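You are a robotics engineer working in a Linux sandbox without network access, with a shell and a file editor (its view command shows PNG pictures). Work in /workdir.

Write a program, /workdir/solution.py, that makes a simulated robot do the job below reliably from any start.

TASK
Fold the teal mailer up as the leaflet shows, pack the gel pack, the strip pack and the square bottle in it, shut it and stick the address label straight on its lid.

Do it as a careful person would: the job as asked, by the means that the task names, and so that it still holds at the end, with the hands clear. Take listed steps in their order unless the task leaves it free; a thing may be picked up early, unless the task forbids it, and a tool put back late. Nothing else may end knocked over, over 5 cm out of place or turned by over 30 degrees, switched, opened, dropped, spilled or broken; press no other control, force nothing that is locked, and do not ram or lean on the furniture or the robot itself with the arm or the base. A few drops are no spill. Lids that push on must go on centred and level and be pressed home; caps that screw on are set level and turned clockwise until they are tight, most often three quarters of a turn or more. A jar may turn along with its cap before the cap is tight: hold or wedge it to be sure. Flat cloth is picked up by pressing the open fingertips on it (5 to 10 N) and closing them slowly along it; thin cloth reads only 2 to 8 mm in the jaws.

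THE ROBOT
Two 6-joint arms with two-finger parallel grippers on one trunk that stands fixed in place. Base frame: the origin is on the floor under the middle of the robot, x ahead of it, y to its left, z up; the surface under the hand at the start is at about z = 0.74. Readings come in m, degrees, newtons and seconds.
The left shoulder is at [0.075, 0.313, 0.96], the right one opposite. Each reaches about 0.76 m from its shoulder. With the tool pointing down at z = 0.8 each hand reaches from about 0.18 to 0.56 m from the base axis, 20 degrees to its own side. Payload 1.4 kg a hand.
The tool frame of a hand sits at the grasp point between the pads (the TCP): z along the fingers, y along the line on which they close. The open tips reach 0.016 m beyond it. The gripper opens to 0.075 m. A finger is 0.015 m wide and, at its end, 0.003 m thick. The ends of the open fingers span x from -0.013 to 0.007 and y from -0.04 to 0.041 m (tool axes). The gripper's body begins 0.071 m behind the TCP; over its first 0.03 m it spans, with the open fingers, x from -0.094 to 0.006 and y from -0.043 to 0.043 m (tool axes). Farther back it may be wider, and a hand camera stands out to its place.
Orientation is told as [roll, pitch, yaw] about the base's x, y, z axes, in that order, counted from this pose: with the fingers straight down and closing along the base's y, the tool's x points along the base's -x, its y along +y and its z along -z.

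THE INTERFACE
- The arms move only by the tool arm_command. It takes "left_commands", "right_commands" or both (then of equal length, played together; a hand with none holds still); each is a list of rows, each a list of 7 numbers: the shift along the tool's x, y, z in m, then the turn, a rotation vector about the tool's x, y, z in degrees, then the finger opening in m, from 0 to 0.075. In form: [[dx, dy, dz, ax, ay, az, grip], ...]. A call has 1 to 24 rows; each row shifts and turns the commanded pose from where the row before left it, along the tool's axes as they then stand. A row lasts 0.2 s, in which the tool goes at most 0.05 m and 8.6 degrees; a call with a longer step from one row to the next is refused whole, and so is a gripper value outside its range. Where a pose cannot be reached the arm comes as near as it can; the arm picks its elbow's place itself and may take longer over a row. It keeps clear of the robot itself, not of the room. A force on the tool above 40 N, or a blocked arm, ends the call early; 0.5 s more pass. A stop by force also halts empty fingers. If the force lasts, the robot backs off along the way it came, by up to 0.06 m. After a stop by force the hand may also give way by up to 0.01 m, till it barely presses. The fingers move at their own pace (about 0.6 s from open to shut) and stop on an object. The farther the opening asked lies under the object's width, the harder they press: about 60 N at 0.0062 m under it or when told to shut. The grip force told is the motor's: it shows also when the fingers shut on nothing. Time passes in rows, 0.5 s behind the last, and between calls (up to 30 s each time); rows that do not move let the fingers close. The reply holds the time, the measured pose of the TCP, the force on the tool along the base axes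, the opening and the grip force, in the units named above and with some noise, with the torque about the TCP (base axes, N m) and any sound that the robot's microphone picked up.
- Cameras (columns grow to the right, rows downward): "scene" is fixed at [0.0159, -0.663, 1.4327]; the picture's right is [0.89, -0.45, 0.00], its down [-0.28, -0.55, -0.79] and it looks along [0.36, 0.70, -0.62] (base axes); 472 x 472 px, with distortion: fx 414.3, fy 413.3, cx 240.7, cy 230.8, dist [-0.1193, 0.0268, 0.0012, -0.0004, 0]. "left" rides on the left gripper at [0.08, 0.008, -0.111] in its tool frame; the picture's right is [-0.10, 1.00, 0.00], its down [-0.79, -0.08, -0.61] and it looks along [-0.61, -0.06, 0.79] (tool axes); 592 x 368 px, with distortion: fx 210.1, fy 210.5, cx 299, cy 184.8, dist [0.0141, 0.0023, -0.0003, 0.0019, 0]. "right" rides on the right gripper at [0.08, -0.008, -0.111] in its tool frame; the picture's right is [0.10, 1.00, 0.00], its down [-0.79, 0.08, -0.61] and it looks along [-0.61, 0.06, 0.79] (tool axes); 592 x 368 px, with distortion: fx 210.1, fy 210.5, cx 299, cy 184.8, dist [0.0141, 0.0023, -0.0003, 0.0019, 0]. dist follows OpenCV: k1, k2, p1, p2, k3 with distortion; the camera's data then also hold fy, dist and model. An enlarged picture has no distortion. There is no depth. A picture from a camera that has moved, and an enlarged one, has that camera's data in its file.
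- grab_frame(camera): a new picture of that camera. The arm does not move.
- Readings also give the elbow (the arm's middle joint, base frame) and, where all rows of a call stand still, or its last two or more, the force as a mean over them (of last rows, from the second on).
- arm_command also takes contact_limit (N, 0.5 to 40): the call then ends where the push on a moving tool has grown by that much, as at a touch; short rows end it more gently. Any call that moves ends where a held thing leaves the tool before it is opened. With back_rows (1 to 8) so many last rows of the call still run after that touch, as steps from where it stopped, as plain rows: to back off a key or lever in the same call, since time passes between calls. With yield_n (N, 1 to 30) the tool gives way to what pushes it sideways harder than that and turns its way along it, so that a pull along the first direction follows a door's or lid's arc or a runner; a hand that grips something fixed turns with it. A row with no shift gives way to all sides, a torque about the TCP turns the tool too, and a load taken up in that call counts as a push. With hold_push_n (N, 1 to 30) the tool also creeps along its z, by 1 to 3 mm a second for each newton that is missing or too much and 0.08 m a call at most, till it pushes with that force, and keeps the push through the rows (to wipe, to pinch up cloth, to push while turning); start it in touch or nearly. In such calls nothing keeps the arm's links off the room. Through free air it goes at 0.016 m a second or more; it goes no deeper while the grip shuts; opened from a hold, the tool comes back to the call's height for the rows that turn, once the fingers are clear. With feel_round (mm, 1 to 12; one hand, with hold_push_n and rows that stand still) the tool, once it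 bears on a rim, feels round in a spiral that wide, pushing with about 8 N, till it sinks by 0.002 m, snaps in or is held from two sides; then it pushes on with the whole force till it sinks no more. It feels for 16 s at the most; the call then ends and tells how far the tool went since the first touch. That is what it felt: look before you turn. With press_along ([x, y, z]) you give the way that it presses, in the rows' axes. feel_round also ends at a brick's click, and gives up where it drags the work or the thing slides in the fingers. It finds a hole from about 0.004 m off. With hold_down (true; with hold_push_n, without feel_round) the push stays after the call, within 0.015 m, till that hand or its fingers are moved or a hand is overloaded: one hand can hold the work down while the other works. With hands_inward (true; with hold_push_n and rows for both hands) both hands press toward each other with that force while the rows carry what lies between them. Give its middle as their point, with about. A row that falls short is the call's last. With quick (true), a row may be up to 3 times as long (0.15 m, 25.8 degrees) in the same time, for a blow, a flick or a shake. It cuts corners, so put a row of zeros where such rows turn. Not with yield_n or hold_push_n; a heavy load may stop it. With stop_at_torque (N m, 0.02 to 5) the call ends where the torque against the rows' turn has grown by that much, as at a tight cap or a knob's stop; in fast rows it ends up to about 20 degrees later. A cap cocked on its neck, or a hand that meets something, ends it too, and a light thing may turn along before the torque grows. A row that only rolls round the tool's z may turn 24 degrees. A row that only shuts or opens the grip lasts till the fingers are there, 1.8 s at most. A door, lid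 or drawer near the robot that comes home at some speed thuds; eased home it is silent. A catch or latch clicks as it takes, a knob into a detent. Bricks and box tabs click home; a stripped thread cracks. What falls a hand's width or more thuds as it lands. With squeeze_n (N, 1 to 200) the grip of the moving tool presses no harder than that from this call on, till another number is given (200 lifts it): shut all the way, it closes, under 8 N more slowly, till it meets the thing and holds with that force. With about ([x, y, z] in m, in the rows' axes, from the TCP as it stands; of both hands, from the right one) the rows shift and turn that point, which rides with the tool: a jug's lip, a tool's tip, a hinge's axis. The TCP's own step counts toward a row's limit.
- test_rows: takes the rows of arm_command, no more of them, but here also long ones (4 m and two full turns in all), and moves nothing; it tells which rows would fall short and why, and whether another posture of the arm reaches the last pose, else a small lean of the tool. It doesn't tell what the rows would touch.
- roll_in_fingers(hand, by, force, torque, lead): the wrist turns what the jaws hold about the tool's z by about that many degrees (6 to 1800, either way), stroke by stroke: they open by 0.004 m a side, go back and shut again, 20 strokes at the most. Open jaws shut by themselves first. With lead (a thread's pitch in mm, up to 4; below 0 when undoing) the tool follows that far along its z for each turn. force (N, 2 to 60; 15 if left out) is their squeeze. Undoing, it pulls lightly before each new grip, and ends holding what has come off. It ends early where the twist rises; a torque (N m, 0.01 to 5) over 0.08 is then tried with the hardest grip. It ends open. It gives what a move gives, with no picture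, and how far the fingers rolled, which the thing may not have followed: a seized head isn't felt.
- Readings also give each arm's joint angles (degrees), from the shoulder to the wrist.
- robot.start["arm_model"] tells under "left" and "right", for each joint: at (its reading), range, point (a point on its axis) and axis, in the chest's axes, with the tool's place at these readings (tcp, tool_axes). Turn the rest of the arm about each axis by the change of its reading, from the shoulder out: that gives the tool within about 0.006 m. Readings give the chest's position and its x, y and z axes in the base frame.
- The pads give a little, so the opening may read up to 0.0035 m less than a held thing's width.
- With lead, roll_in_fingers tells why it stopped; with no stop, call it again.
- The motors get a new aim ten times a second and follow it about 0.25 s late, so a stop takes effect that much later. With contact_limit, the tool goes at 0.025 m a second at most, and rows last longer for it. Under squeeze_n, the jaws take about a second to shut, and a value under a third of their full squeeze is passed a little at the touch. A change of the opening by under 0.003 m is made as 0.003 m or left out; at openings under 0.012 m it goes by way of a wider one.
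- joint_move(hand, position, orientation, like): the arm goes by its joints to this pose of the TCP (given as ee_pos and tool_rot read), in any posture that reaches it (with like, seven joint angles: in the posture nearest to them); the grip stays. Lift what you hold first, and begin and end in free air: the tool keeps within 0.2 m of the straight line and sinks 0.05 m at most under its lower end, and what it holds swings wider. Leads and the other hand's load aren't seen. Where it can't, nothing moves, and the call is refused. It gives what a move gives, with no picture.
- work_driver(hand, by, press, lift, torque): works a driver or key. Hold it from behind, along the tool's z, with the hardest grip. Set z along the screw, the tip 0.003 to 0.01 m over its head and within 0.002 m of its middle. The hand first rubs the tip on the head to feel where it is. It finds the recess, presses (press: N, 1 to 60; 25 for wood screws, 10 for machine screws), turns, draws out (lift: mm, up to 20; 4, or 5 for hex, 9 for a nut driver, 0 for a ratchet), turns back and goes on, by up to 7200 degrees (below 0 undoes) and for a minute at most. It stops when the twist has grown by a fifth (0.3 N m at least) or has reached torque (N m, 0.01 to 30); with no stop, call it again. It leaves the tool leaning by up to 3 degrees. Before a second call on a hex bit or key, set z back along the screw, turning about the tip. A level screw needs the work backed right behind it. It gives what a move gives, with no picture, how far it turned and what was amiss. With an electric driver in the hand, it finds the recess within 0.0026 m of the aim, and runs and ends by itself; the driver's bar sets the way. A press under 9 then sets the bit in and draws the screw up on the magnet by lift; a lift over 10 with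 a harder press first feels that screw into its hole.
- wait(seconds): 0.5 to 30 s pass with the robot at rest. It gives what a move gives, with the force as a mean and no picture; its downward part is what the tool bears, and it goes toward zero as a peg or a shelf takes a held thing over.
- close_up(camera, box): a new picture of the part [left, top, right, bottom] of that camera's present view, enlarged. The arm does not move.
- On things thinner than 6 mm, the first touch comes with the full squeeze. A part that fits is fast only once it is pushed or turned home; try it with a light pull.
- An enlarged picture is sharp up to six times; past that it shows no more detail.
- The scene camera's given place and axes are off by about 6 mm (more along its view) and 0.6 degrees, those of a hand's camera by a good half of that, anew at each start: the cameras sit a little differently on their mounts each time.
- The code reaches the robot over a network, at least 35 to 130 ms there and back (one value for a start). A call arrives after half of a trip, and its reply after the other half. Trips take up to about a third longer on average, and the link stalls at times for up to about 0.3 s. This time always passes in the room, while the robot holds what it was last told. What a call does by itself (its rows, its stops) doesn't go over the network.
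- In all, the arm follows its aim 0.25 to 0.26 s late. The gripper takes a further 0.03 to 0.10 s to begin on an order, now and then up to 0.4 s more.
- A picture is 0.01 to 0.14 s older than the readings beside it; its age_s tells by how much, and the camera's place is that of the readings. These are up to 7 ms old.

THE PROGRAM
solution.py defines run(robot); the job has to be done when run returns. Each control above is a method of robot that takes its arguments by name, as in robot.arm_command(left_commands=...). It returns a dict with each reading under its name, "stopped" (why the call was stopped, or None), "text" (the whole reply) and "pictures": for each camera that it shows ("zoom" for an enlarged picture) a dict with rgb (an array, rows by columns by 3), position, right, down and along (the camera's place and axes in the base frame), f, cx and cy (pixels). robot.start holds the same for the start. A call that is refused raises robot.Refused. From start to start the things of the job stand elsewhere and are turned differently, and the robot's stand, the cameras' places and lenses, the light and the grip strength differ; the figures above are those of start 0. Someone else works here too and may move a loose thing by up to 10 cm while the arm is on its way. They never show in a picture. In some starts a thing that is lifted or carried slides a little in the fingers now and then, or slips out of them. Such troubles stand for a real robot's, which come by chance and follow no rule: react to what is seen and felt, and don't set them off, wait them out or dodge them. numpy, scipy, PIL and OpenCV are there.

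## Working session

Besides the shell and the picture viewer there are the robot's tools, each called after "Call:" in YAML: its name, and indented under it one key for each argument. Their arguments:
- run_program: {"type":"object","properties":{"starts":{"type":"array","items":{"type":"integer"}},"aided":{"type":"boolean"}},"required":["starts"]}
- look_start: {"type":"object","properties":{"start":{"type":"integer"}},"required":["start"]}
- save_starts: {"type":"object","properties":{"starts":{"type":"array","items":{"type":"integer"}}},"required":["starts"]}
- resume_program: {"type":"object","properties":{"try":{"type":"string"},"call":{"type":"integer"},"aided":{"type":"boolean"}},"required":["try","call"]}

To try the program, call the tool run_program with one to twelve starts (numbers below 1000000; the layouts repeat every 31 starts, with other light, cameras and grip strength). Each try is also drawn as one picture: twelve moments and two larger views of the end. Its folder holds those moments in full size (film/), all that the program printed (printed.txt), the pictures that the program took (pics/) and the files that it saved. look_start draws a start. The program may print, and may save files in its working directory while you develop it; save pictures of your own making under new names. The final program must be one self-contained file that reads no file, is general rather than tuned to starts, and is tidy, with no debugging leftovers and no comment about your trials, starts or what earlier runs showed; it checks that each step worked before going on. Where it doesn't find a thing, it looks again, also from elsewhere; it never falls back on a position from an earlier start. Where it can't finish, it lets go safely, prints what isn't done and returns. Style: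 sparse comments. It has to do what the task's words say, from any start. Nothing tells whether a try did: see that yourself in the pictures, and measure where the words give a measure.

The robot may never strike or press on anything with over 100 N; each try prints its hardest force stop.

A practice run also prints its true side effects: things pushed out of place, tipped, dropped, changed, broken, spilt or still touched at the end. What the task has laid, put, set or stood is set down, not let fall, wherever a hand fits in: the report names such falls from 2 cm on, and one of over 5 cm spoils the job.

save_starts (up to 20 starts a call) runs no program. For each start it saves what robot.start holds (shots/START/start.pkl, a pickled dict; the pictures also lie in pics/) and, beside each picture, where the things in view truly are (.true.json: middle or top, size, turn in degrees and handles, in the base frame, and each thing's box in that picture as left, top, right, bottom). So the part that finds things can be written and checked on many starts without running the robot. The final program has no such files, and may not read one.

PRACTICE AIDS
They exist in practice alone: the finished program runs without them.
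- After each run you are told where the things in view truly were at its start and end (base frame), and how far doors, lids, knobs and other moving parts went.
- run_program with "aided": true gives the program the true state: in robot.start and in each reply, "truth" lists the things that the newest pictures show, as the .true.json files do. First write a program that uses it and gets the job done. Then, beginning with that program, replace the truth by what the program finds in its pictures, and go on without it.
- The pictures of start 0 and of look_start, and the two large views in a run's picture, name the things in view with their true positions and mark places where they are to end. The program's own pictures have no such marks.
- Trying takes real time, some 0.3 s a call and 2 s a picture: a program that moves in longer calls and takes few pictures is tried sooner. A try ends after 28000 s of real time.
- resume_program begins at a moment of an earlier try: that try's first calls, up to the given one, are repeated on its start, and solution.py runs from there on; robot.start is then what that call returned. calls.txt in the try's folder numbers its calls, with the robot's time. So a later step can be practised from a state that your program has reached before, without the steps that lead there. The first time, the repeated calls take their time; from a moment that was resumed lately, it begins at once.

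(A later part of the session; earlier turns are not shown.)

```bash
cd /workdir; mkdir -p dev; cat > dev/summ.py <<'E'
import json,pickle
for s in range(31):
    T={}
    for c in ['scene','right','left']:
        d=json.load(open(f'shots/{s}/pics/000_{c}.true.json'))
        for k,v in d.items():
            if isinstance(v,list):
                for x in v: T[x['name']]=x
    st=pickle.load(open(f'shots/{s}/start.pkl','rb'))
    print('==',s,'L',st['left_ee_pos'],'R',st['right_ee_pos'],'cam',st['pictures']['scene']['position'], 'chest',st['chest position'])
    for n,x in T.items():
        if 'moves' in x or 'inside' in n: continue
        print('   ',n,x.get('centre'),x.get('size'),x.get('yaw'),x.get('foot_top_z'))
E
python3 dev/summ.py
```

```text
== 0 L [0.2313, 0.495, 1.0239] R [0.323, -0.0791, 0.9556] cam [ 0.0159 -0.663   1.4327] chest [-0.0001, 0.0002, 0.9599]
    teal mailer [0.364, 0.006, 0.741] [0.196, 0.108, 0.003] -101.0 [0.74, 0.743]
    gel pack [0.546, 0.207, 0.748] [0.09, 0.048, 0.017] 161.0 [0.74, 0.757]
    strip pack [0.404, 0.346, 0.748] [0.085, 0.036, 0.017] -76.0 [0.74, 0.757]
    square bottle [0.312, 0.286, 0.755] [0.085, 0.03, 0.03] 113.0 [0.74, 0.77]
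    address label [0.407, -0.37, 0.815] [0.092, 0.092, 0.0] -76.0 [0.814, 0.816]
== 1 L [0.2453, 0.5976, 0.957] R [0.3014, -0.3932, 0.9547] cam [0.2666 0.7386 1.6413] chest [0.0001, 0.0, 0.9599]
    teal mailer [0.447, 0.064, 0.741] [0.196, 0.108, 0.003] -68.0 [0.74, 0.743]
    gel pack [0.645, 0.327, 0.748] [0.09, 0.048, 0.017] 159.0 [0.74, 0.757]
    strip pack [0.534, 0.384, 0.748] [0.085, 0.036, 0.017] 103.0 [0.74, 0.757]
    square bottle [0.447, 0.461, 0.755] [0.085, 0.03, 0.03] -31.0 [0.74, 0.77]
    address label [0.402, -0.277, 0.815] [0.092, 0.092, 0.0] -102.0 [0.814, 0.816]
    label feeder [0.438, -0.285, 0.777] [0.12, 0.118, 0.075] -102.0 [0.74, 0.815]
    manifold lid [0.393, 0.824, 0.765] [0.292, 0.078, 0.05] -90.0 [0.74, 0.79]
    stopcock holder [0.5, 0.84, 0.748] [0.19, 0.048, 0.016] -90.0 [0.74, 0.756]
== 2 L [0.3547, 0.2345, 0.9558] R [0.2686, -0.0663, 1.0111] cam [0.1018 0.8405 1.8001] chest [0.0001, -0.0002, 0.9602]
    teal mailer [0.463, 0.005, 0.741] [0.196, 0.108, 0.003] -92.0 [0.74, 0.743]
    gel pack [0.575, 0.401, 0.748] [0.09, 0.048, 0.017] 18.0 [0.74, 0.757]
    strip pack [0.446, 0.375, 0.748] [0.085, 0.036, 0.017] 92.0 [0.74, 0.757]
    square bottle [0.378, 0.274, 0.755] [0.085, 0.03, 0.03] 161.0 [0.74, 0.77]
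    address label [0.491, -0.381, 0.815] [0.092, 0.092, 0.0] -102.0 [0.814, 0.816]
== 3 L [0.2779, 0.1867, 1.0112] R [0.2766, -0.4427, 0.9555] cam [ 0.2966 -0.5535  1.6394] chest [-0.0002, -0.0001, 0.9598]
    teal mailer [0.478, -0.064, 0.742] [0.196, 0.108, 0.003] 23.0 [0.74, 0.743]
    gel pack [0.409, 0.28, 0.748] [0.09, 0.048, 0.017] -32.0 [0.74, 0.757]
    strip pack [0.644, 0.337, 0.748] [0.085, 0.036, 0.017] -155.0 [0.74, 0.757]
    square bottle [0.593, 0.223, 0.755] [0.085, 0.03, 0.03] -140.0 [0.74, 0.77]
    address label [0.584, -0.293, 0.815] [0.092, 0.092, 0.0] -78.0 [0.814, 0.816]
== 4 L [0.2317, 0.4949, 1.0005] R [0.2878, -0.4257, 0.9752] cam [-0.0781 -0.4001  1.6212] chest [0.0001, -0.0, 0.9601]
    teal mailer [0.367, -0.011, 0.741] [0.196, 0.108, 0.003] -109.0 [0.74, 0.743]
    gel pack [0.449, 0.292, 0.748] [0.09, 0.048, 0.017] -144.0 [0.74, 0.757]
    strip pack [0.58, 0.221, 0.748] [0.085, 0.036, 0.017] 51.0 [0.74, 0.757]
    square bottle [0.371, 0.397, 0.755] [0.085, 0.03, 0.03] -44.0 [0.74, 0.77]
    address label [0.366, -0.377, 0.815] [0.092, 0.092, 0.0] -80.0 [0.814, 0.816]
    label feeder [0.402, -0.37, 0.777] [0.12, 0.118, 0.075] -80.0 [0.74, 0.815]
    manifold lid [0.293, 0.774, 0.765] [0.292, 0.078, 0.05] -90.0 [0.74, 0.79]
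    stopcock holder [0.4, 0.79, 0.748] [0.19, 0.048, 0.016] -90.0 [0.74, 0.756]
== 5 L [0.2578, 0.4682, 0.9844] R [0.3026, -0.1385, 1.009] cam [ 0.1937 -1.0031  1.7139] chest [-0.0002, -0.0002, 0.96]
    teal mailer [0.388, -0.03, 0.741] [0.196, 0.108, 0.003] -84.0 [0.74, 0.743]
    gel pack [0.594, 0.108, 0.751] [0.09, 0.048, 0.017] 61.0 [0.74, 0.762]
    strip pack [0.484, 0.29, 0.748] [0.085, 0.036, 0.017] 140.0 [0.74, 0.757]
    square bottle [0.401, 0.182, 0.758] [0.085, 0.03, 0.03] -91.0 [0.743, 0.773]
    address label [0.555, -0.413, 0.815] [0.092, 0.092, 0.0] -98.0 [0.814, 0.816]
    manifold lid [0.343, 0.674, 0.765] [0.292, 0.078, 0.05] -90.0 [0.74, 0.79]
== 6 L [0.2472, 0.4866, 0.9542] R [0.3085, -0.1247, 0.9787] cam [0.3174 0.6095 1.6686] chest [-0.0001, 0.0001, 0.9598]
    teal mailer [0.43, -0.059, 0.741] [0.196, 0.108, 0.003] -93.0 [0.74, 0.743]
    gel pack [0.517, 0.254, 0.748] [0.09, 0.048, 0.017] 119.0 [0.74, 0.757]
    strip pack [0.413, 0.264, 0.748] [0.085, 0.036, 0.017] 61.0 [0.74, 0.757]
    square bottle [0.606, 0.359, 0.755] [0.085, 0.03, 0.03] 9.0 [0.74, 0.77]
    address label [0.503, -0.371, 0.815] [0.092, 0.092, 0.0] -95.0 [0.814, 0.816]
== 7 L [0.294, 0.1582, 1.0152] R [0.3173, -0.0994, 0.9575] cam [ 0.1191 -0.6859  1.4996] chest [0.0001, -0.0, 0.96]
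    teal mailer [0.366, -0.105, 0.742] [0.196, 0.108, 0.003] -28.0 [0.74, 0.743]
    gel pack [0.497, 0.347, 0.748] [0.09, 0.048, 0.017] 65.0 [0.74, 0.757]
    strip pack [0.275, 0.154, 0.748] [0.085, 0.036, 0.017] 10.0 [0.74, 0.757]
    square bottle [0.325, 0.263, 0.755] [0.085, 0.03, 0.03] 125.0 [0.74, 0.77]
    address label [0.476, -0.406, 0.815] [0.092, 0.092, 0.0] -72.0 [0.814, 0.816]
== 8 L [0.2808, 0.1796, 1.0288] R [0.3217, -0.0864, 0.9562] cam [0.1219 0.6783 1.4794] chest [0.0001, -0.0001, 0.9601]
    teal mailer [0.306, 0.038, 0.741] [0.196, 0.108, 0.003] -103.0 [0.74, 0.743]
    gel pack [0.53, 0.139, 0.75] [0.09, 0.048, 0.017] -23.0 [0.74, 0.761]
    strip pack [0.548, 0.256, 0.748] [0.085, 0.036, 0.017] -48.0 [0.74, 0.757]
    square bottle [0.305, 0.366, 0.755] [0.085, 0.03, 0.03] 125.0 [0.74, 0.77]
    address label [0.378, -0.392, 0.815] [0.092, 0.092, 0.0] -59.0 [0.814, 0.816]
== 9 L [0.3128, 0.2363, 0.9548] R [0.2894, -0.418, 0.9533] cam [-0.0151  1.2974  1.8363] chest [-0.0, -0.0001, 0.9601]
    teal mailer [0.445, 0.014, 0.741] [0.196, 0.108, 0.003] -60.0 [0.74, 0.743]
    gel pack [0.564, 0.258, 0.75] [0.09, 0.048, 0.017] 93.0 [0.74, 0.76]
    strip pack [0.435, 0.327, 0.748] [0.085, 0.036, 0.017] -3.0 [0.74, 0.757]
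    square bottle [0.344, 0.281, 0.755] [0.085, 0.03, 0.03] 99.0 [0.74, 0.77]
    address label [0.645, -0.225, 0.815] [0.092, 0.092, 0.0] -93.0 [0.814, 0.816]
== 10 L [0.3526, 0.1775, 0.9571] R [0.3068, -0.1258, 0.9567] cam [ 0.3213 -0.6513  1.622 ] chest [0.0001, -0.0002, 0.9599]
    teal mailer [0.458, -0.055, 0.742] [0.196, 0.108, 0.003] -116.0 [0.74, 0.743]
    gel pack [0.365, 0.314, 0.748] [0.09, 0.048, 0.017] 165.0 [0.74, 0.757]
    strip pack [0.617, 0.219, 0.748] [0.085, 0.036, 0.017] 171.0 [0.74, 0.757]
    square bottle [0.438, 0.219, 0.755] [0.085, 0.03, 0.03] -21.0 [0.74, 0.77]
    address label [0.502, -0.387, 0.815] [0.092, 0.092, 0.0] -74.0 [0.814, 0.816]
== 11 L [0.2353, 0.4909, 1.0127] R [0.268, -0.0516, 0.9969] cam [0.3336 0.675  1.6497] chest [0.0, 0.0001, 0.9603]
    teal mailer [0.402, 0.042, 0.741] [0.196, 0.108, 0.003] -83.0 [0.74, 0.743]
    gel pack [0.583, 0.184, 0.751] [0.09, 0.048, 0.017] 113.0 [0.743, 0.76]
    strip pack [0.535, 0.328, 0.748] [0.085, 0.036, 0.017] -71.0 [0.74, 0.757]
    square bottle [0.415, 0.261, 0.758] [0.085, 0.03, 0.03] 93.0 [0.743, 0.773]
    address label [0.413, -0.413, 0.815] [0.092, 0.092, 0.0] -115.0 [0.814, 0.816]
    manifold lid [0.393, 0.724, 0.765] [0.292, 0.078, 0.05] -90.0 [0.74, 0.79]
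== 12 L [0.2672, 0.4611, 1.0] R [0.2576, -0.4643, 1.0004] cam [ 0.3952 -0.6542  1.6604] chest [-0.0, -0.0001, 0.96]
    teal mailer [0.48, -0.122, 0.741] [0.196, 0.108, 0.003] -117.0 [0.74, 0.743]
    gel pack [0.746, 0.212, 0.748] [0.09, 0.048, 0.017] -104.0 [0.74, 0.757]
    strip pack [0.541, 0.177, 0.748] [0.085, 0.036, 0.017] -111.0 [0.74, 0.757]
    square bottle [0.542, 0.329, 0.755] [0.085, 0.03, 0.03] -148.0 [0.74, 0.77]
    address label [0.474, -0.426, 0.815] [0.092, 0.092, 0.0] -120.0 [0.814, 0.816]
    label feeder [0.506, -0.444, 0.777] [0.12, 0.118, 0.075] -120.0 [0.74, 0.815]
    manifold lid [0.443, 0.674, 0.765] [0.292, 0.078, 0.05] -90.0 [0.74, 0.79]
    stopcock holder [0.55, 0.69, 0.748] [0.19, 0.048, 0.016] -90.0 [0.74, 0.756]
== 13 L [0.3134, 0.242, 0.9558] R [0.3248, -0.077, 0.9558] cam [0.1213 1.0409 2.2201] chest [0.0001, 0.0001, 0.9601]
    teal mailer [0.435, 0.066, 0.741] [0.196, 0.108, 0.003] -91.0 [0.74, 0.743]
    gel pack [0.612, 0.172, 0.751] [0.09, 0.048, 0.017] 9.0 [0.743, 0.76]
    strip pack [0.574, 0.297, 0.748] [0.085, 0.036, 0.017] -85.0 [0.74, 0.757]
    square bottle [0.378, 0.334, 0.755] [0.085, 0.03, 0.03] -178.0 [0.74, 0.77]
    address label [0.402, -0.438, 0.815] [0.092, 0.092, 0.0] -76.0 [0.814, 0.816]
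== 14 L [0.2979, 0.1533, 1.017] R [0.296, -0.1534, 1.0097] cam [0.1675 0.8121 1.691 ] chest [0.0001, 0.0001, 0.96]
    teal mailer [0.434, -0.061, 0.741] [0.196, 0.108, 0.003] -91.0 [0.74, 0.743]
    gel pack [0.461, 0.218, 0.748] [0.09, 0.048, 0.017] -11.0 [0.74, 0.757]
    strip pack [0.7, 0.185, 0.748] [0.085, 0.036, 0.017] -162.0 [0.74, 0.757]
    square bottle [0.574, 0.184, 0.755] [0.085, 0.03, 0.03] 133.0 [0.74, 0.77]
    address label [0.658, -0.382, 0.815] [0.092, 0.092, 0.0] -76.0 [0.814, 0.816]
== 15 L [0.2814, 0.5687, 0.956] R [0.2877, -0.4231, 0.9833] cam [-0.3018 -1.2374  1.7886] chest [-0.0, -0.0002, 0.96]
    teal mailer [0.474, 0.003, 0.741] [0.196, 0.108, 0.003] -87.0 [0.74, 0.743]
    gel pack [0.664, 0.285, 0.748] [0.09, 0.048, 0.017] 114.0 [0.74, 0.757]
    strip pack [0.473, 0.314, 0.748] [0.085, 0.036, 0.017] -19.0 [0.74, 0.757]
    square bottle [0.421, 0.43, 0.755] [0.085, 0.03, 0.03] -115.0 [0.74, 0.77]
    address label [0.517, -0.391, 0.815] [0.092, 0.092, 0.0] -56.0 [0.814, 0.816]
    manifold lid [0.443, 0.774, 0.765] [0.292, 0.078, 0.05] -90.0 [0.74, 0.79]
    label feeder [0.548, -0.37, 0.777] [0.12, 0.118, 0.075] -56.0 [0.74, 0.815]
    stopcock holder [0.55, 0.79, 0.748] [0.19, 0.048, 0.016] -90.0 [0.74, 0.756]
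== 16 L [0.3518, 0.2973, 0.9566] R [0.3188, -0.0941, 0.9572] cam [-0.1336  1.2983  1.739 ] chest [0.0, 0.0, 0.9601]
    teal mailer [0.443, 0.061, 0.742] [0.196, 0.108, 0.003] -116.0 [0.74, 0.743]
    gel pack [0.683, 0.265, 0.748] [0.09, 0.048, 0.017] 118.0 [0.74, 0.757]
    strip pack [0.499, 0.352, 0.748] [0.085, 0.036, 0.017] -129.0 [0.74, 0.757]
    square bottle [0.386, 0.303, 0.755] [0.085, 0.03, 0.03] 155.0 [0.74, 0.77]
    address label [0.586, -0.373, 0.815] [0.092, 0.092, 0.0] -72.0 [0.814, 0.816]
== 17 L [0.35, 0.1773, 0.9563] R [0.3065, -0.1296, 0.9561] cam [ 0.0343 -0.7191  1.3491] chest [-0.0, 0.0, 0.96]
    teal mailer [0.384, -0.064, 0.741] [0.196, 0.108, 0.003] -111.0 [0.74, 0.743]
    gel pack [0.361, 0.333, 0.748] [0.09, 0.048, 0.017] 31.0 [0.74, 0.757]
    strip pack [0.286, 0.216, 0.748] [0.085, 0.036, 0.017] -140.0 [0.74, 0.757]
    square bottle [0.498, 0.177, 0.755] [0.085, 0.03, 0.03] 150.0 [0.74, 0.77]
    address label [0.521, -0.327, 0.815] [0.092, 0.092, 0.0] -125.0 [0.814, 0.816]
== 18 L [0.339, 0.2047, 0.9562] R [0.3059, -0.1348, 0.9562] cam [ 0.0316 -0.7241  1.384 ] chest [0.0, 0.0, 0.9602]
    teal mailer [0.349, -0.051, 0.741] [0.196, 0.108, 0.003] -115.0 [0.74, 0.743]
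    gel pack [0.444, 0.295, 0.748] [0.09, 0.048, 0.017] 134.0 [0.74, 0.757]
    strip pack [0.594, 0.229, 0.748] [0.085, 0.036, 0.017] -99.0 [0.74, 0.757]
    square bottle [0.316, 0.258, 0.755] [0.085, 0.03, 0.03] 109.0 [0.74, 0.77]
    address label [0.461, -0.397, 0.815] [0.092, 0.092, 0.0] -115.0 [0.814, 0.816]
== 19 L [0.309, 0.5424, 0.9568] R [0.3088, -0.1246, 0.9563] cam [0.0521 0.4612 1.7383] chest [-0.0, 0.0, 0.9599]
    teal mailer [0.42, -0.015, 0.741] [0.196, 0.108, 0.003] -103.0 [0.74, 0.743]
    gel pack [0.636, 0.212, 0.748] [0.09, 0.048, 0.017] -163.0 [0.74, 0.757]
    strip pack [0.453, 0.272, 0.748] [0.085, 0.036, 0.017] -94.0 [0.74, 0.757]
    square bottle [0.378, 0.226, 0.755] [0.085, 0.03, 0.03] -90.0 [0.74, 0.77]
    address label [0.64, -0.417, 0.815] [0.092, 0.092, 0.0] -112.0 [0.814, 0.816]
    manifold lid [0.393, 0.674, 0.765] [0.292, 0.078, 0.05] -90.0 [0.74, 0.79]
    stopcock holder [0.5, 0.69, 0.748] [0.19, 0.048, 0.016] -90.0 [0.74, 0.756]
== 20 L [0.2642, 0.0647, 1.0066] R [0.3363, -0.2059, 0.957] cam [ 0.1175 -0.7118  1.4855] chest [0.0, -0.0002, 0.9598]
    teal mailer [0.358, -0.155, 0.742] [0.196, 0.108, 0.003] -56.0 [0.74, 0.743]
    gel pack [0.423, 0.174, 0.748] [0.09, 0.048, 0.017] -161.0 [0.74, 0.757]
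    strip pack [0.388, 0.281, 0.748] [0.085, 0.036, 0.017] 96.0 [0.74, 0.757]
    square bottle [0.313, 0.133, 0.755] [0.085, 0.03, 0.03] -64.0 [0.74, 0.77]
    address label [0.499, -0.391, 0.815] [0.092, 0.092, 0.0] -114.0 [0.814, 0.816]
== 21 L [0.3156, 0.2331, 0.9567] R [0.2656, -0.0645, 1.0075] cam [ 0.0693 -0.6878  1.3442] chest [-0.0001, -0.0001, 0.96]
    teal mailer [0.379, 0.04, 0.741] [0.196, 0.108, 0.003] -90.0 [0.74, 0.743]
    gel pack [0.576, 0.207, 0.748] [0.09, 0.048, 0.017] 174.0 [0.74, 0.757]
    strip pack [0.293, 0.217, 0.75] [0.085, 0.036, 0.017] -175.0 [0.74, 0.76]
    square bottle [0.369, 0.342, 0.755] [0.085, 0.03, 0.03] -138.0 [0.74, 0.77]
    address label [0.517, -0.312, 0.815] [0.092, 0.092, 0.0] -79.0 [0.814, 0.816]
== 22 L [0.3113, 0.5395, 0.9569] R [0.2512, -0.1084, 1.0165] cam [ 0.1023 -0.7143  1.4412] chest [0.0002, -0.0001, 0.96]
    teal mailer [0.406, -0.006, 0.741] [0.196, 0.108, 0.003] -63.0 [0.74, 0.743]
    gel pack [0.612, 0.219, 0.748] [0.09, 0.048, 0.017] 176.0 [0.74, 0.757]
    strip pack [0.462, 0.295, 0.748] [0.085, 0.036, 0.017] 81.0 [0.74, 0.757]
    square bottle [0.6, 0.128, 0.758] [0.085, 0.03, 0.03] -22.0 [0.743, 0.773]
    address label [0.552, -0.405, 0.815] [0.092, 0.092, 0.0] -105.0 [0.814, 0.816]
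    manifold lid [0.343, 0.724, 0.765] [0.292, 0.078, 0.05] -90.0 [0.74, 0.79]
    stopcock holder [0.45, 0.74, 0.748] [0.19, 0.048, 0.016] -90.0 [0.74, 0.756]
== 23 L [0.3606, 0.2826, 0.9565] R [0.2687, -0.0432, 0.9781] cam [ 0.3431 -0.5879  1.5023] chest [0.0001, 0.0, 0.9599]
    teal mailer [0.45, 0.081, 0.742] [0.196, 0.108, 0.003] -142.0 [0.74, 0.743]
    gel pack [0.385, 0.301, 0.748] [0.09, 0.048, 0.017] -141.0 [0.74, 0.757]
    strip pack [0.634, 0.337, 0.748] [0.085, 0.036, 0.017] 88.0 [0.74, 0.757]
    square bottle [0.435, 0.442, 0.755] [0.085, 0.03, 0.03] -30.0 [0.74, 0.77]
    address label [0.586, -0.255, 0.815] [0.092, 0.092, 0.0] -94.0 [0.814, 0.816]
== 24 L [0.2176, 0.4994, 1.0205] R [0.3235, -0.0769, 0.9566] cam [-0.0678 -1.3928  1.7788] chest [-0.0002, -0.0001, 0.96]
    teal mailer [0.427, 0.038, 0.741] [0.196, 0.108, 0.003] -126.0 [0.74, 0.743]
    gel pack [0.556, 0.283, 0.748] [0.09, 0.048, 0.017] 134.0 [0.74, 0.757]
    strip pack [0.37, 0.262, 0.748] [0.085, 0.036, 0.017] -16.0 [0.74, 0.757]
    square bottle [0.329, 0.394, 0.755] [0.085, 0.03, 0.03] 168.0 [0.74, 0.77]
    address label [0.37, -0.389, 0.815] [0.092, 0.092, 0.0] -109.0 [0.814, 0.816]
== 25 L [0.2884, 0.4269, 0.9998] R [0.3322, -0.2117, 0.9556] cam [ 0.3806 -0.9148  1.4165] chest [-0.0, 0.0001, 0.96]
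    teal mailer [0.461, -0.19, 0.741] [0.196, 0.108, 0.003] -86.0 [0.74, 0.743]
    gel pack [0.649, 0.195, 0.748] [0.09, 0.048, 0.017] 21.0 [0.74, 0.757]
    strip pack [0.532, 0.152, 0.748] [0.085, 0.036, 0.017] -115.0 [0.74, 0.757]
    square bottle [0.396, 0.109, 0.755] [0.085, 0.03, 0.03] -140.0 [0.74, 0.77]
    address label [0.613, -0.503, 0.815] [0.092, 0.092, 0.0] -80.0 [0.814, 0.816]
== 26 L [0.2661, 0.0557, 1.0026] R [0.3481, -0.1856, 0.9556] cam [-0.3105 -1.383   1.8157] chest [0.0001, -0.0002, 0.9598]
    teal mailer [0.443, -0.138, 0.741] [0.196, 0.108, 0.003] -111.0 [0.74, 0.743]
    gel pack [0.52, 0.215, 0.748] [0.09, 0.048, 0.017] -84.0 [0.74, 0.757]
    strip pack [0.389, 0.116, 0.748] [0.085, 0.036, 0.017] 103.0 [0.74, 0.757]
    square bottle [0.392, 0.224, 0.755] [0.085, 0.03, 0.03] 127.0 [0.74, 0.77]
    address label [0.438, -0.522, 0.815] [0.092, 0.092, 0.0] -100.0 [0.814, 0.816]
== 27 L [0.3696, 0.2827, 0.9572] R [0.3256, -0.0771, 0.9569] cam [-0.5271  1.0081  1.8083] chest [-0.0, 0.0001, 0.9599]
    teal mailer [0.49, 0.03, 0.742] [0.196, 0.108, 0.003] -129.0 [0.74, 0.743]
    gel pack [0.546, 0.275, 0.748] [0.09, 0.048, 0.017] -35.0 [0.74, 0.757]
    strip pack [0.564, 0.396, 0.748] [0.085, 0.036, 0.017] 82.0 [0.74, 0.757]
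    square bottle [0.41, 0.248, 0.755] [0.085, 0.03, 0.03] -108.0 [0.74, 0.77]
    address label [0.571, -0.319, 0.815] [0.092, 0.092, 0.0] -81.0 [0.814, 0.816]
== 28 L [0.2627, 0.4641, 0.9793] R [0.3041, -0.1365, 0.9562] cam [0.3113 0.5372 1.7114] chest [-0.0001, -0.0, 0.9601]
    teal mailer [0.467, -0.074, 0.741] [0.196, 0.108, 0.003] -111.0 [0.74, 0.743]
    gel pack [0.601, 0.28, 0.748] [0.09, 0.048, 0.017] -142.0 [0.74, 0.757]
    strip pack [0.696, 0.176, 0.748] [0.085, 0.036, 0.017] 2.0 [0.74, 0.757]
    square bottle [0.422, 0.23, 0.755] [0.085, 0.03, 0.03] 117.0 [0.74, 0.77]
    address label [0.462, -0.451, 0.815] [0.092, 0.092, 0.0] -75.0 [0.814, 0.816]
    manifold lid [0.443, 0.674, 0.765] [0.292, 0.078, 0.05] -90.0 [0.74, 0.79]
== 29 L [0.3408, 0.2018, 0.9562] R [0.3223, -0.0811, 0.9561] cam [ 0.2942 -0.9801  1.5449] chest [0.0, -0.0, 0.96]
    teal mailer [0.464, -0.009, 0.741] [0.196, 0.108, 0.003] -81.0 [0.74, 0.743]
    gel pack [0.536, 0.409, 0.748] [0.09, 0.048, 0.017] 38.0 [0.74, 0.757]
    strip pack [0.643, 0.301, 0.748] [0.085, 0.036, 0.017] -40.0 [0.74, 0.757]
    square bottle [0.437, 0.296, 0.755] [0.085, 0.03, 0.03] 99.0 [0.74, 0.77]
    address label [0.565, -0.284, 0.815] [0.092, 0.092, 0.0] -126.0 [0.814, 0.816]
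== 30 L [0.1987, 0.5221, 0.9963] R [0.2714, -0.0146, 0.9558] cam [0.2325 0.7314 1.5936] chest [-0.0002, -0.0001, 0.9602]
    teal mailer [0.457, 0.144, 0.741] [0.196, 0.108, 0.003] -93.0 [0.74, 0.743]
    gel pack [0.734, 0.261, 0.748] [0.09, 0.048, 0.017] 111.0 [0.74, 0.757]
    strip pack [0.564, 0.393, 0.748] [0.085, 0.036, 0.017] 165.0 [0.74, 0.757]
    square bottle [0.43, 0.452, 0.755] [0.085, 0.03, 0.03] -5.0 [0.74, 0.77]
    address label [0.48, -0.3, 0.815] [0.092, 0.092, 0.0] -75.0 [0.814, 0.816]
```

```bash
cd /workdir; cat > dev/mont.py <<'E'
import sys,cv2,numpy as np
def mont(files,out,cols=3,scale=1.0):
    ims=[cv2.imread(f) if isinstance(f,str) else f for f in files]
    ims=[cv2.resize(i,None,fx=scale,fy=scale,interpolation=cv2.INTER_AREA if scale<1 else cv2.INTER_CUBIC) for i in ims]
    h=max(i.shape[0] for i in ims);w=max(i.shape[1] for i in ims)
    rows=(len(ims)+cols-1)//cols
    M=np.zeros((rows*h,cols*w,3),np.uint8)
    for k,i in enumerate(ims):
        M[k//cols*h:k//cols*h+i.shape[0],k%cols*w:k%cols*w+i.shape[1]]=i
        if isinstance(files[k],str): cv2.putText(M,'/'.join(files[k].split('/')[-3:])[-30:],(k%cols*w+3,k//cols*h+12),0,0.4,(0,255,255),1)
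    cv2.imwrite(out,M)
if __name__=='__main__':
    mont(sys.argv[4:],sys.argv[1],int(sys.argv[2]),float(sys.argv[3]))
E
python3 dev/mont.py pics/m.png 4 1 $(for i in 0 1 2 3 4 5 6 7 8 9 10 11; do echo shots/$i/pics/000_scene.png; done)
```

```text
(no output)
```

View /workdir/pics/m.png

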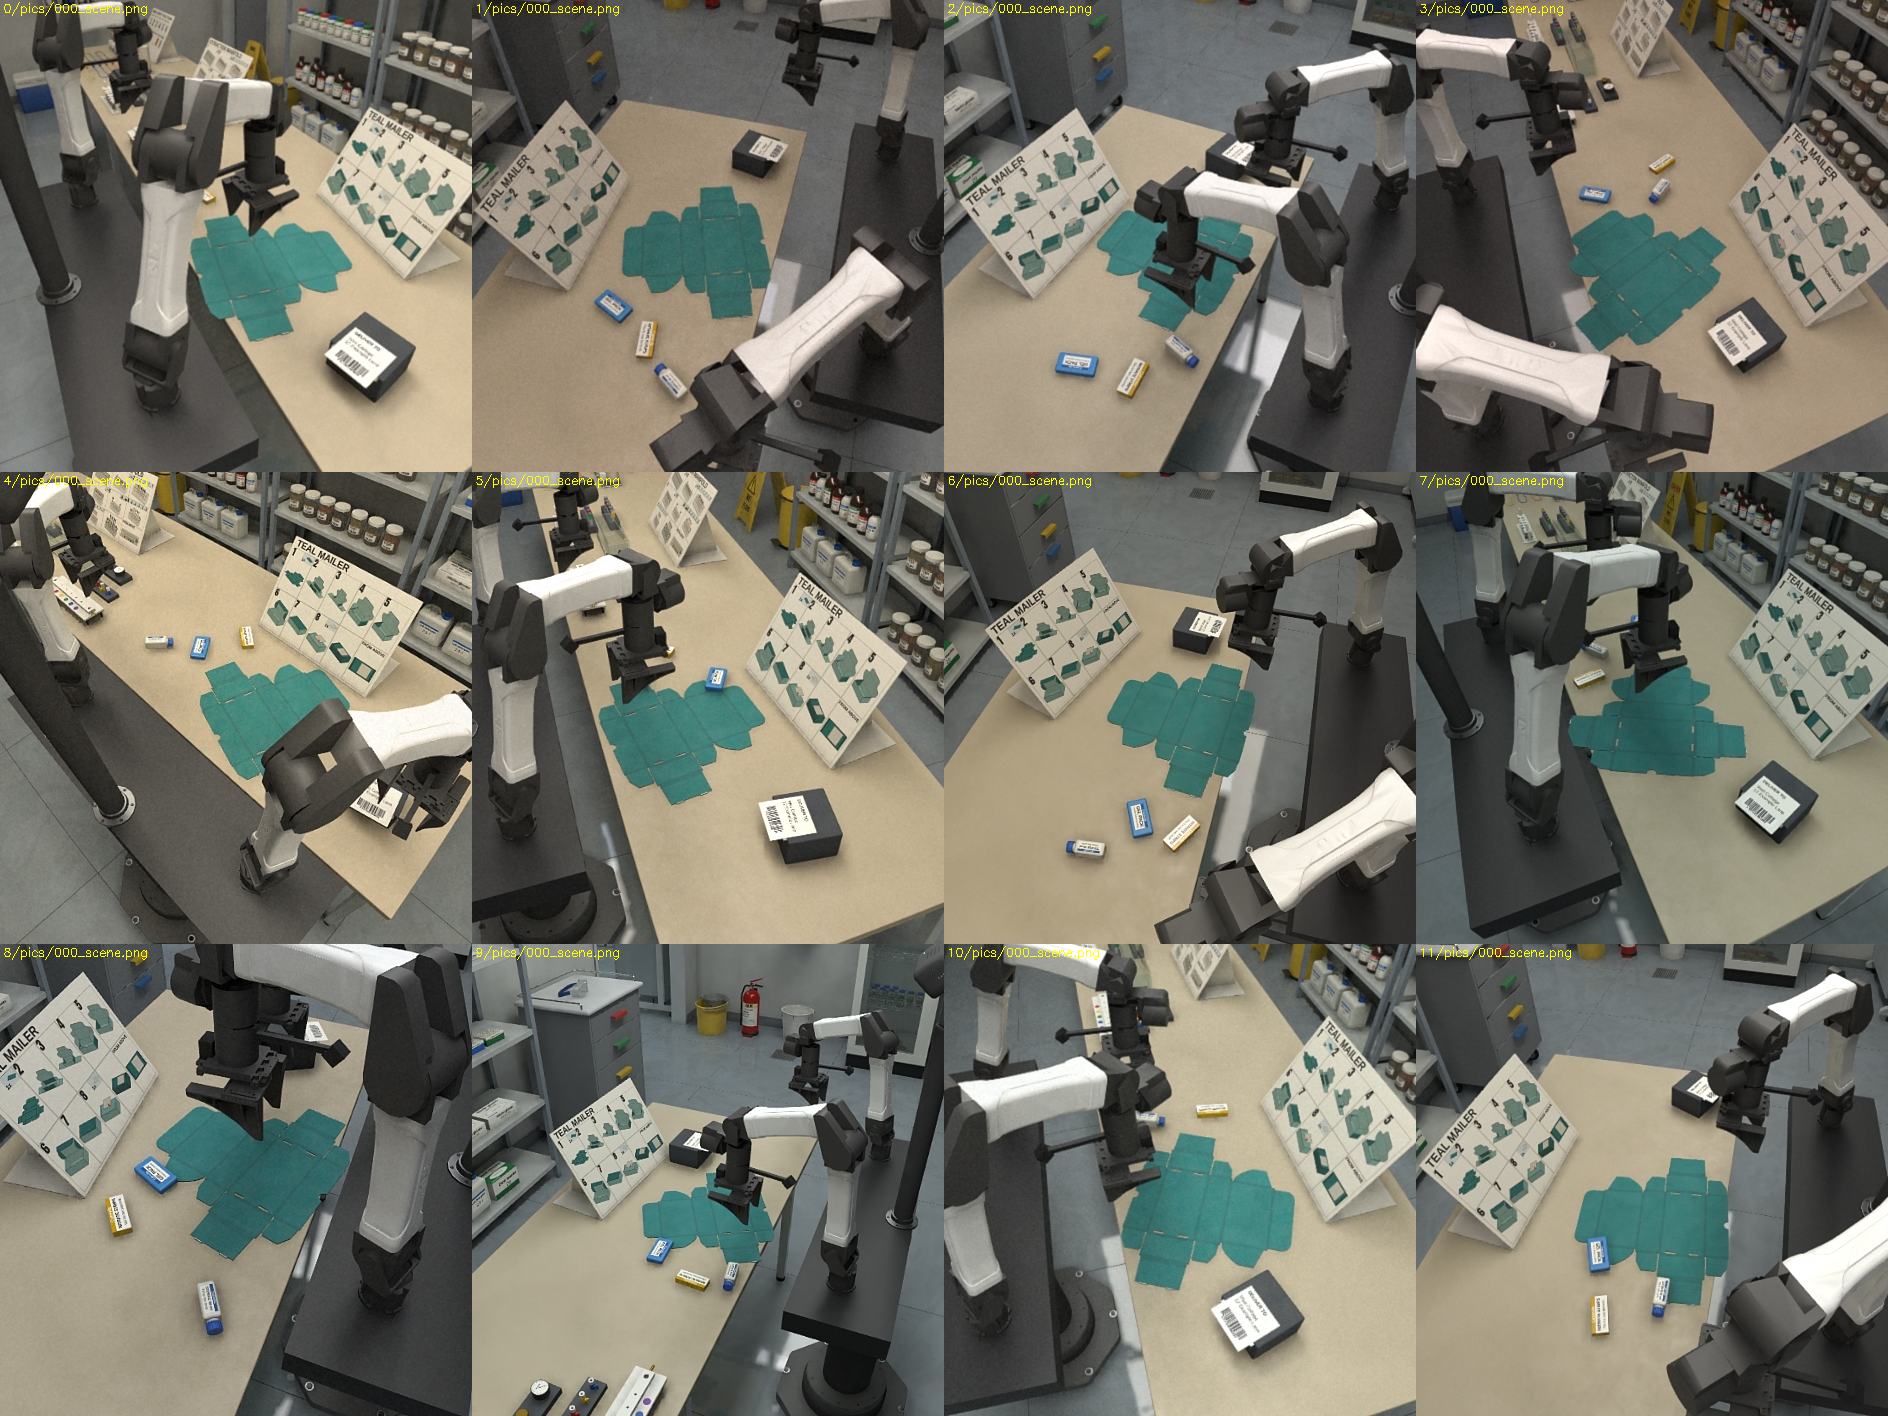

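```bash
cd /workdir; python3 dev/mont.py pics/m.png 5 0.8 $(for i in $(seq 12 30); do echo shots/$i/pics/000_scene.png; done)
cat > solution.py <<'E'
import numpy as np
def run(robot):
    r=robot.joint_move(hand='right',position=[0.25,-0.55,0.98],orientation=[0,0,0])
    for b in ([250,50,440,240],[270,60,350,140],[320,70,400,150],[350,90,430,170],[255,105,335,185],[300,130,400,230],[180,170,380,370]):
        r=robot.close_up(camera='scene',box=b)
        print(r['text'])
        print({k:v for k,v in r['pictures']['zoom'].items() if k!='rgb'}, r['pictures']['zoom']['rgb'].shape)
    r=robot.grab_frame(camera='scene')
    for t in r['truth']: print(t)
E
```

```text
(no output)
```

View /workdir/pics/m.png

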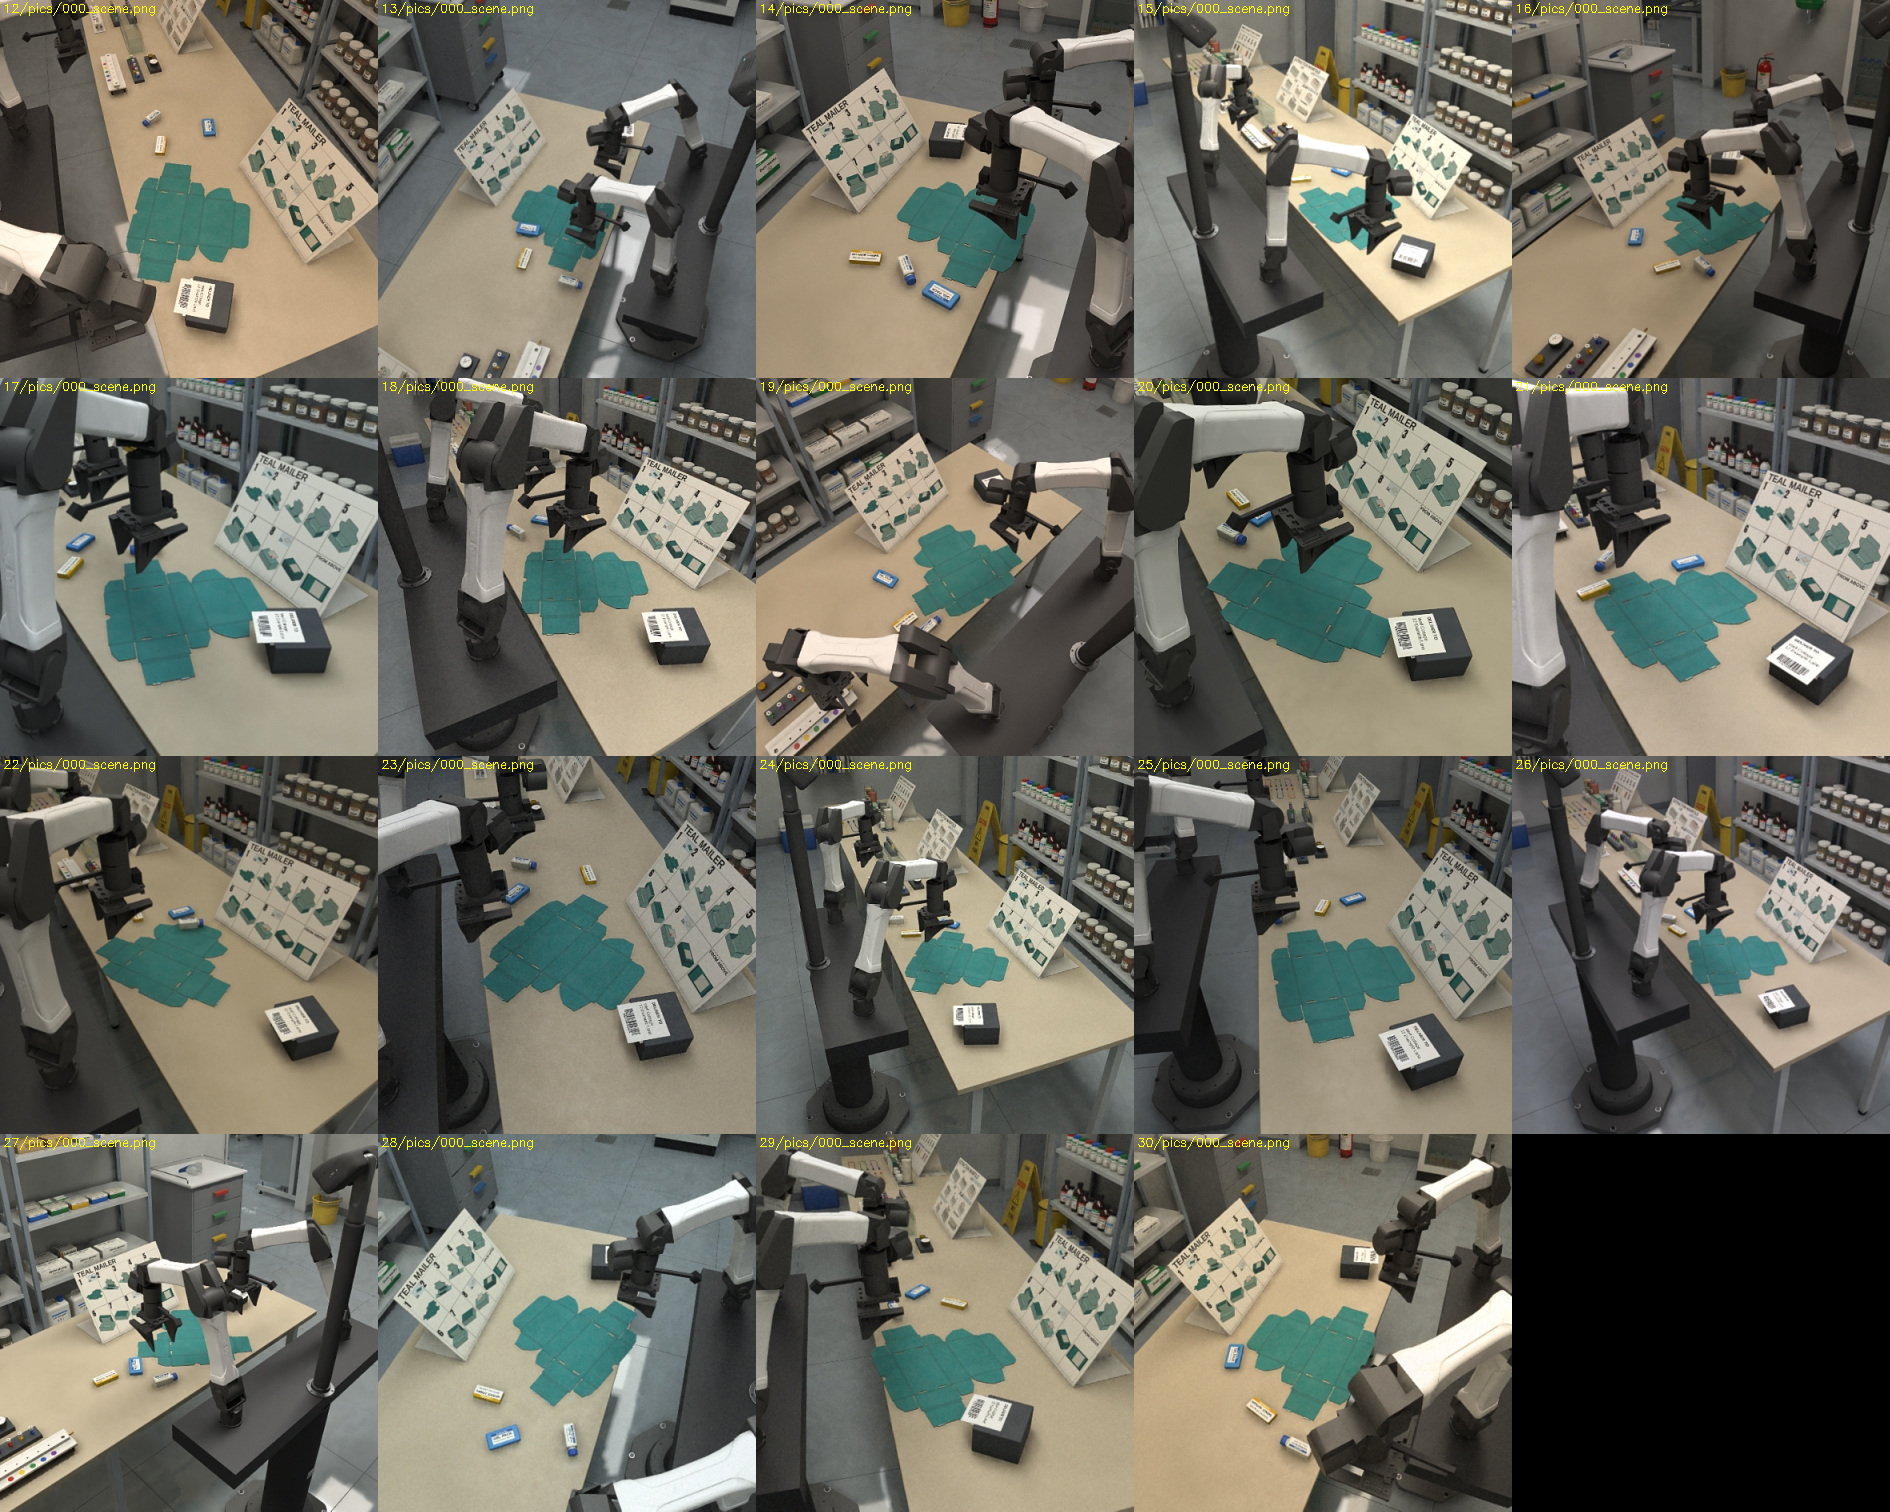

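Call:
run_program:
  starts: [4]
  aided: true

```text
start 4: the program ran to its end; ended at 1 s after 9 calls; force stops 0; side effects: none; picture: runs/003_start4/film.png
truly, at the start (base frame, m): teal mailer middle [0.367, -0.011, 0.741], turned -109.0 degrees; gel pack middle [0.449, 0.292, 0.748], turned -144.0 degrees; teal mailer inside top [0.371, -0.012, 0.743], turned -109.0 degrees; strip pack middle [0.58, 0.221, 0.748], turned 51.0 degrees; square bottle middle [0.371, 0.397, 0.755], turned -44.0 degrees; address label middle [0.366, -0.377, 0.815], turned -80.0 degrees; label feeder middle [0.402, -0.37, 0.777], turned -80.0 degrees; teal mailer right inner wall middle [0.304, -0.192, 0.741], turned to 0.0 degrees (shut 90.0, open 0.0); teal mailer right wall top middle [0.314, -0.162, 0.741], turned to 0.0 degrees (shut 90.0, open 0.0); manifold lid middle [0.293, 0.774, 0.765], turned -90.0 degrees; teal mailer right outer wall middle [0.325, -0.131, 0.741], turned to -0.0 degrees (shut 90.0, open 0.0); teal mailer right back ear middle [0.405, -0.15, 0.741], turned to 0.0 degrees (shut 90.0, open 0.0); teal mailer right lid wing middle [0.487, -0.168, 0.741], turned to 0.0 degrees (shut 90.0, open 0.0); teal mailer right front ear middle [0.251, -0.096, 0.741], turned to -0.0 degrees (shut 90.0, open 0.0); stopcock holder middle [0.4, 0.79, 0.748], turned -90.0 degrees
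truly, at the end (base frame, m): teal mailer middle [0.367, -0.011, 0.741], turned -109.0 degrees; gel pack middle [0.449, 0.292, 0.748], turned -144.0 degrees; teal mailer inside top [0.371, -0.012, 0.743], turned -109.0 degrees; strip pack middle [0.58, 0.221, 0.748], turned 51.0 degrees; square bottle middle [0.371, 0.397, 0.755], turned -44.0 degrees; address label middle [0.366, -0.377, 0.815], turned -80.0 degrees; label feeder middle [0.402, -0.37, 0.777], turned -80.0 degrees; manifold lid middle [0.293, 0.774, 0.765], turned -90.0 degrees; stopcock holder middle [0.4, 0.79, 0.748], turned -90.0 degrees; teal mailer right inner wall middle [0.304, -0.192, 0.741], turned to 0.0 degrees (shut 90.0, open 0.0)
truly, parts that move: teal mailer right inner wall turns from 90 (shut) to 0 (open) degrees: 0 at the start, 0 to 0 on the way, 0 at the end; teal mailer right wall top turns from 90 (shut) to 0 (open) degrees: 0 at the start, 0 to 0 on the way, 0 at the end; teal mailer right outer wall turns from 90 (shut) to 0 (open) degrees: -0 at the start, -0 to -0 on the way, -0 at the end; teal mailer right back ear turns from 90 (shut) to 0 (open) degrees: 0 at the start, 0 to 0 on the way, 0 at the end; teal mailer right lid wing turns from 90 (shut) to 0 (open) degrees: 0 at the start, 0 to 0 on the way, 0 at the end; teal mailer right front ear turns from 90 (shut) to 0 (open) degrees: -0 at the start, -0 to -0 on the way, -0 at the end
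-0.5787, -0.5551, -0.5975]), 'along': array([ 0.4312,  0.4136, -0.8019]), 'f': 2150.7, 'cx': -599.4, 'cy': 802.6, 'age_s': 0.043} (472, 472, 3)
5.70 times; it has an f, cx and cy of its own
{'position': array([-0.0781, -0.4001,  1.6212]), 'right': array([ 0.6922, -0.7217,  0.    ]), 'down': array([-0.5787, -0.5551, -0.5975]), 'along': array([ 0.4312,  0.4136, -0.8019]), 'f': 2266.4, 'cx': -79.4, 'cy': 734.0, 'age_s': 0.026} (472, 472, 3)
4.52 times; it has an f, cx and cy of its own
{'position': array([-0.0781, -0.4001,  1.6212]), 'right': array([ 0.6922, -0.7217,  0.    ]), 'down': array([-0.5787, -0.5551, -0.5975]), 'along': array([ 0.4312,  0.4136, -0.8019]), 'f': 1796.5, 'cx': -269.1, 'cy': 472.9, 'age_s': 0.042} (472, 472, 3)
2.29 times; it has an f, cx and cy of its own
{'position': array([-0.0781, -0.4001,  1.6212]), 'right': array([ 0.6922, -0.7217,  0.    ]), 'down': array([-0.5787, -0.5551, -0.5975]), 'along': array([ 0.4312,  0.4136, -0.8019]), 'f': 911.9, 'cx': 142.1, 'cy': 142.6, 'age_s': 0.049} (472, 472, 3)
{'name': 'teal mailer', 'centre': [0.367, -0.011, 0.741], 'size': [0.196, 0.108, 0.003], 'yaw': -109.0, 'tilt': 0, 'foot_top_z': [0.74, 0.743]}
{'name': 'gel pack', 'centre': [0.449, 0.292, 0.748], 'size': [0.09, 0.048, 0.017], 'yaw': -144.0, 'tilt': 0, 'foot_top_z': [0.74, 0.757]}
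{'name': 'teal mailer inside', 'top': [0.371, -0.012, 0.743], 'size': [0.152, 0.081], 'yaw': -109.0}
{'name': 'strip pack', 'centre': [0.58, 0.221, 0.748], 'size': [0.085, 0.036, 0.017], 'yaw': 51.0, 'tilt': 0, 'foot_top_z': [0.74, 0.757]}
{'name': 'square bottle', 'centre': [0.371, 0.397, 0.755], 'size': [0.085, 0.03, 0.03], 'yaw': -44.0, 'tilt': 0, 'foot_top_z': [0.74, 0.77]}
{'name': 'address label', 'centre': [0.366, -0.377, 0.815], 'size': [0.092, 0.092, 0.0], 'yaw': -80.0, 'tilt': 0, 'foot_top_z': [0.814, 0.816]}
{'name': 'label feeder', 'centre': [0.402, -0.37, 0.777], 'size': [0.12, 0.118, 0.075], 'yaw': -80.0, 'tilt': 0, 'foot_top_z': [0.74, 0.815]}
{'name': 'manifold lid', 'centre': [0.293, 0.774, 0.765], 'size': [0.292, 0.078, 0.05], 'yaw': -90.0, 'tilt': 0, 'foot_top_z': [0.74, 0.79]}
{'name': 'stopcock holder', 'centre': [0.4, 0.79, 0.748], 'size': [0.19, 0.048, 0.016], 'yaw': -90.0, 'tilt': 0, 'foot_top_z': [0.74, 0.756]}
{'name': 'teal mailer right inner wall', 'centre': [0.304, -0.192, 0.741], 'handles': [[0.297, -0.211, 0.741]], 'moves': 'turns', 'axis': [-0.94, 0.33, 0.0], 'pivot': [0.313, -0.165, 0.741], 'now': 0.0, 'shut_open': [90.0, 0.0]}
```

```bash
cd /workdir; ls runs runs/003_start4 runs/003_start4/*/; cat runs/003_start4/calls.txt; python3 dev/mont.py pics/m.png 4 1 runs/003_start4/pics/*zoom.png
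```

```text
runs:
003_start4

runs/003_start4:
calls.txt
film
film.png
pics
printed.txt
solution.py

runs/003_start4/film/:
00_0s.png
01_0s.png
02_0s.png
03_1s.png
04_1s.png
05_1s.png
06_1s.png
07_1s.png
08_1s.png
09_1s.png
10_1s.png
11_1s.png

runs/003_start4/pics/:
000_left.json
000_left.png
000_right.json
000_right.png
000_scene.json
000_scene.png
002_zoom.json
002_zoom.png
003_zoom.json
003_zoom.png
004_zoom.json
004_zoom.png
005_zoom.json
005_zoom.png
006_zoom.json
006_zoom.png
007_zoom.json
007_zoom.png
008_zoom.json
008_zoom.png
009_scene.json
009_scene.png
1 1.0 s joint_move
2 1.0 s close_up
3 1.1 s close_up
4 1.1 s close_up
5 1.2 s close_up
6 1.2 s close_up
7 1.3 s close_up
8 1.3 s close_up
9 1.4 s grab_frame
```

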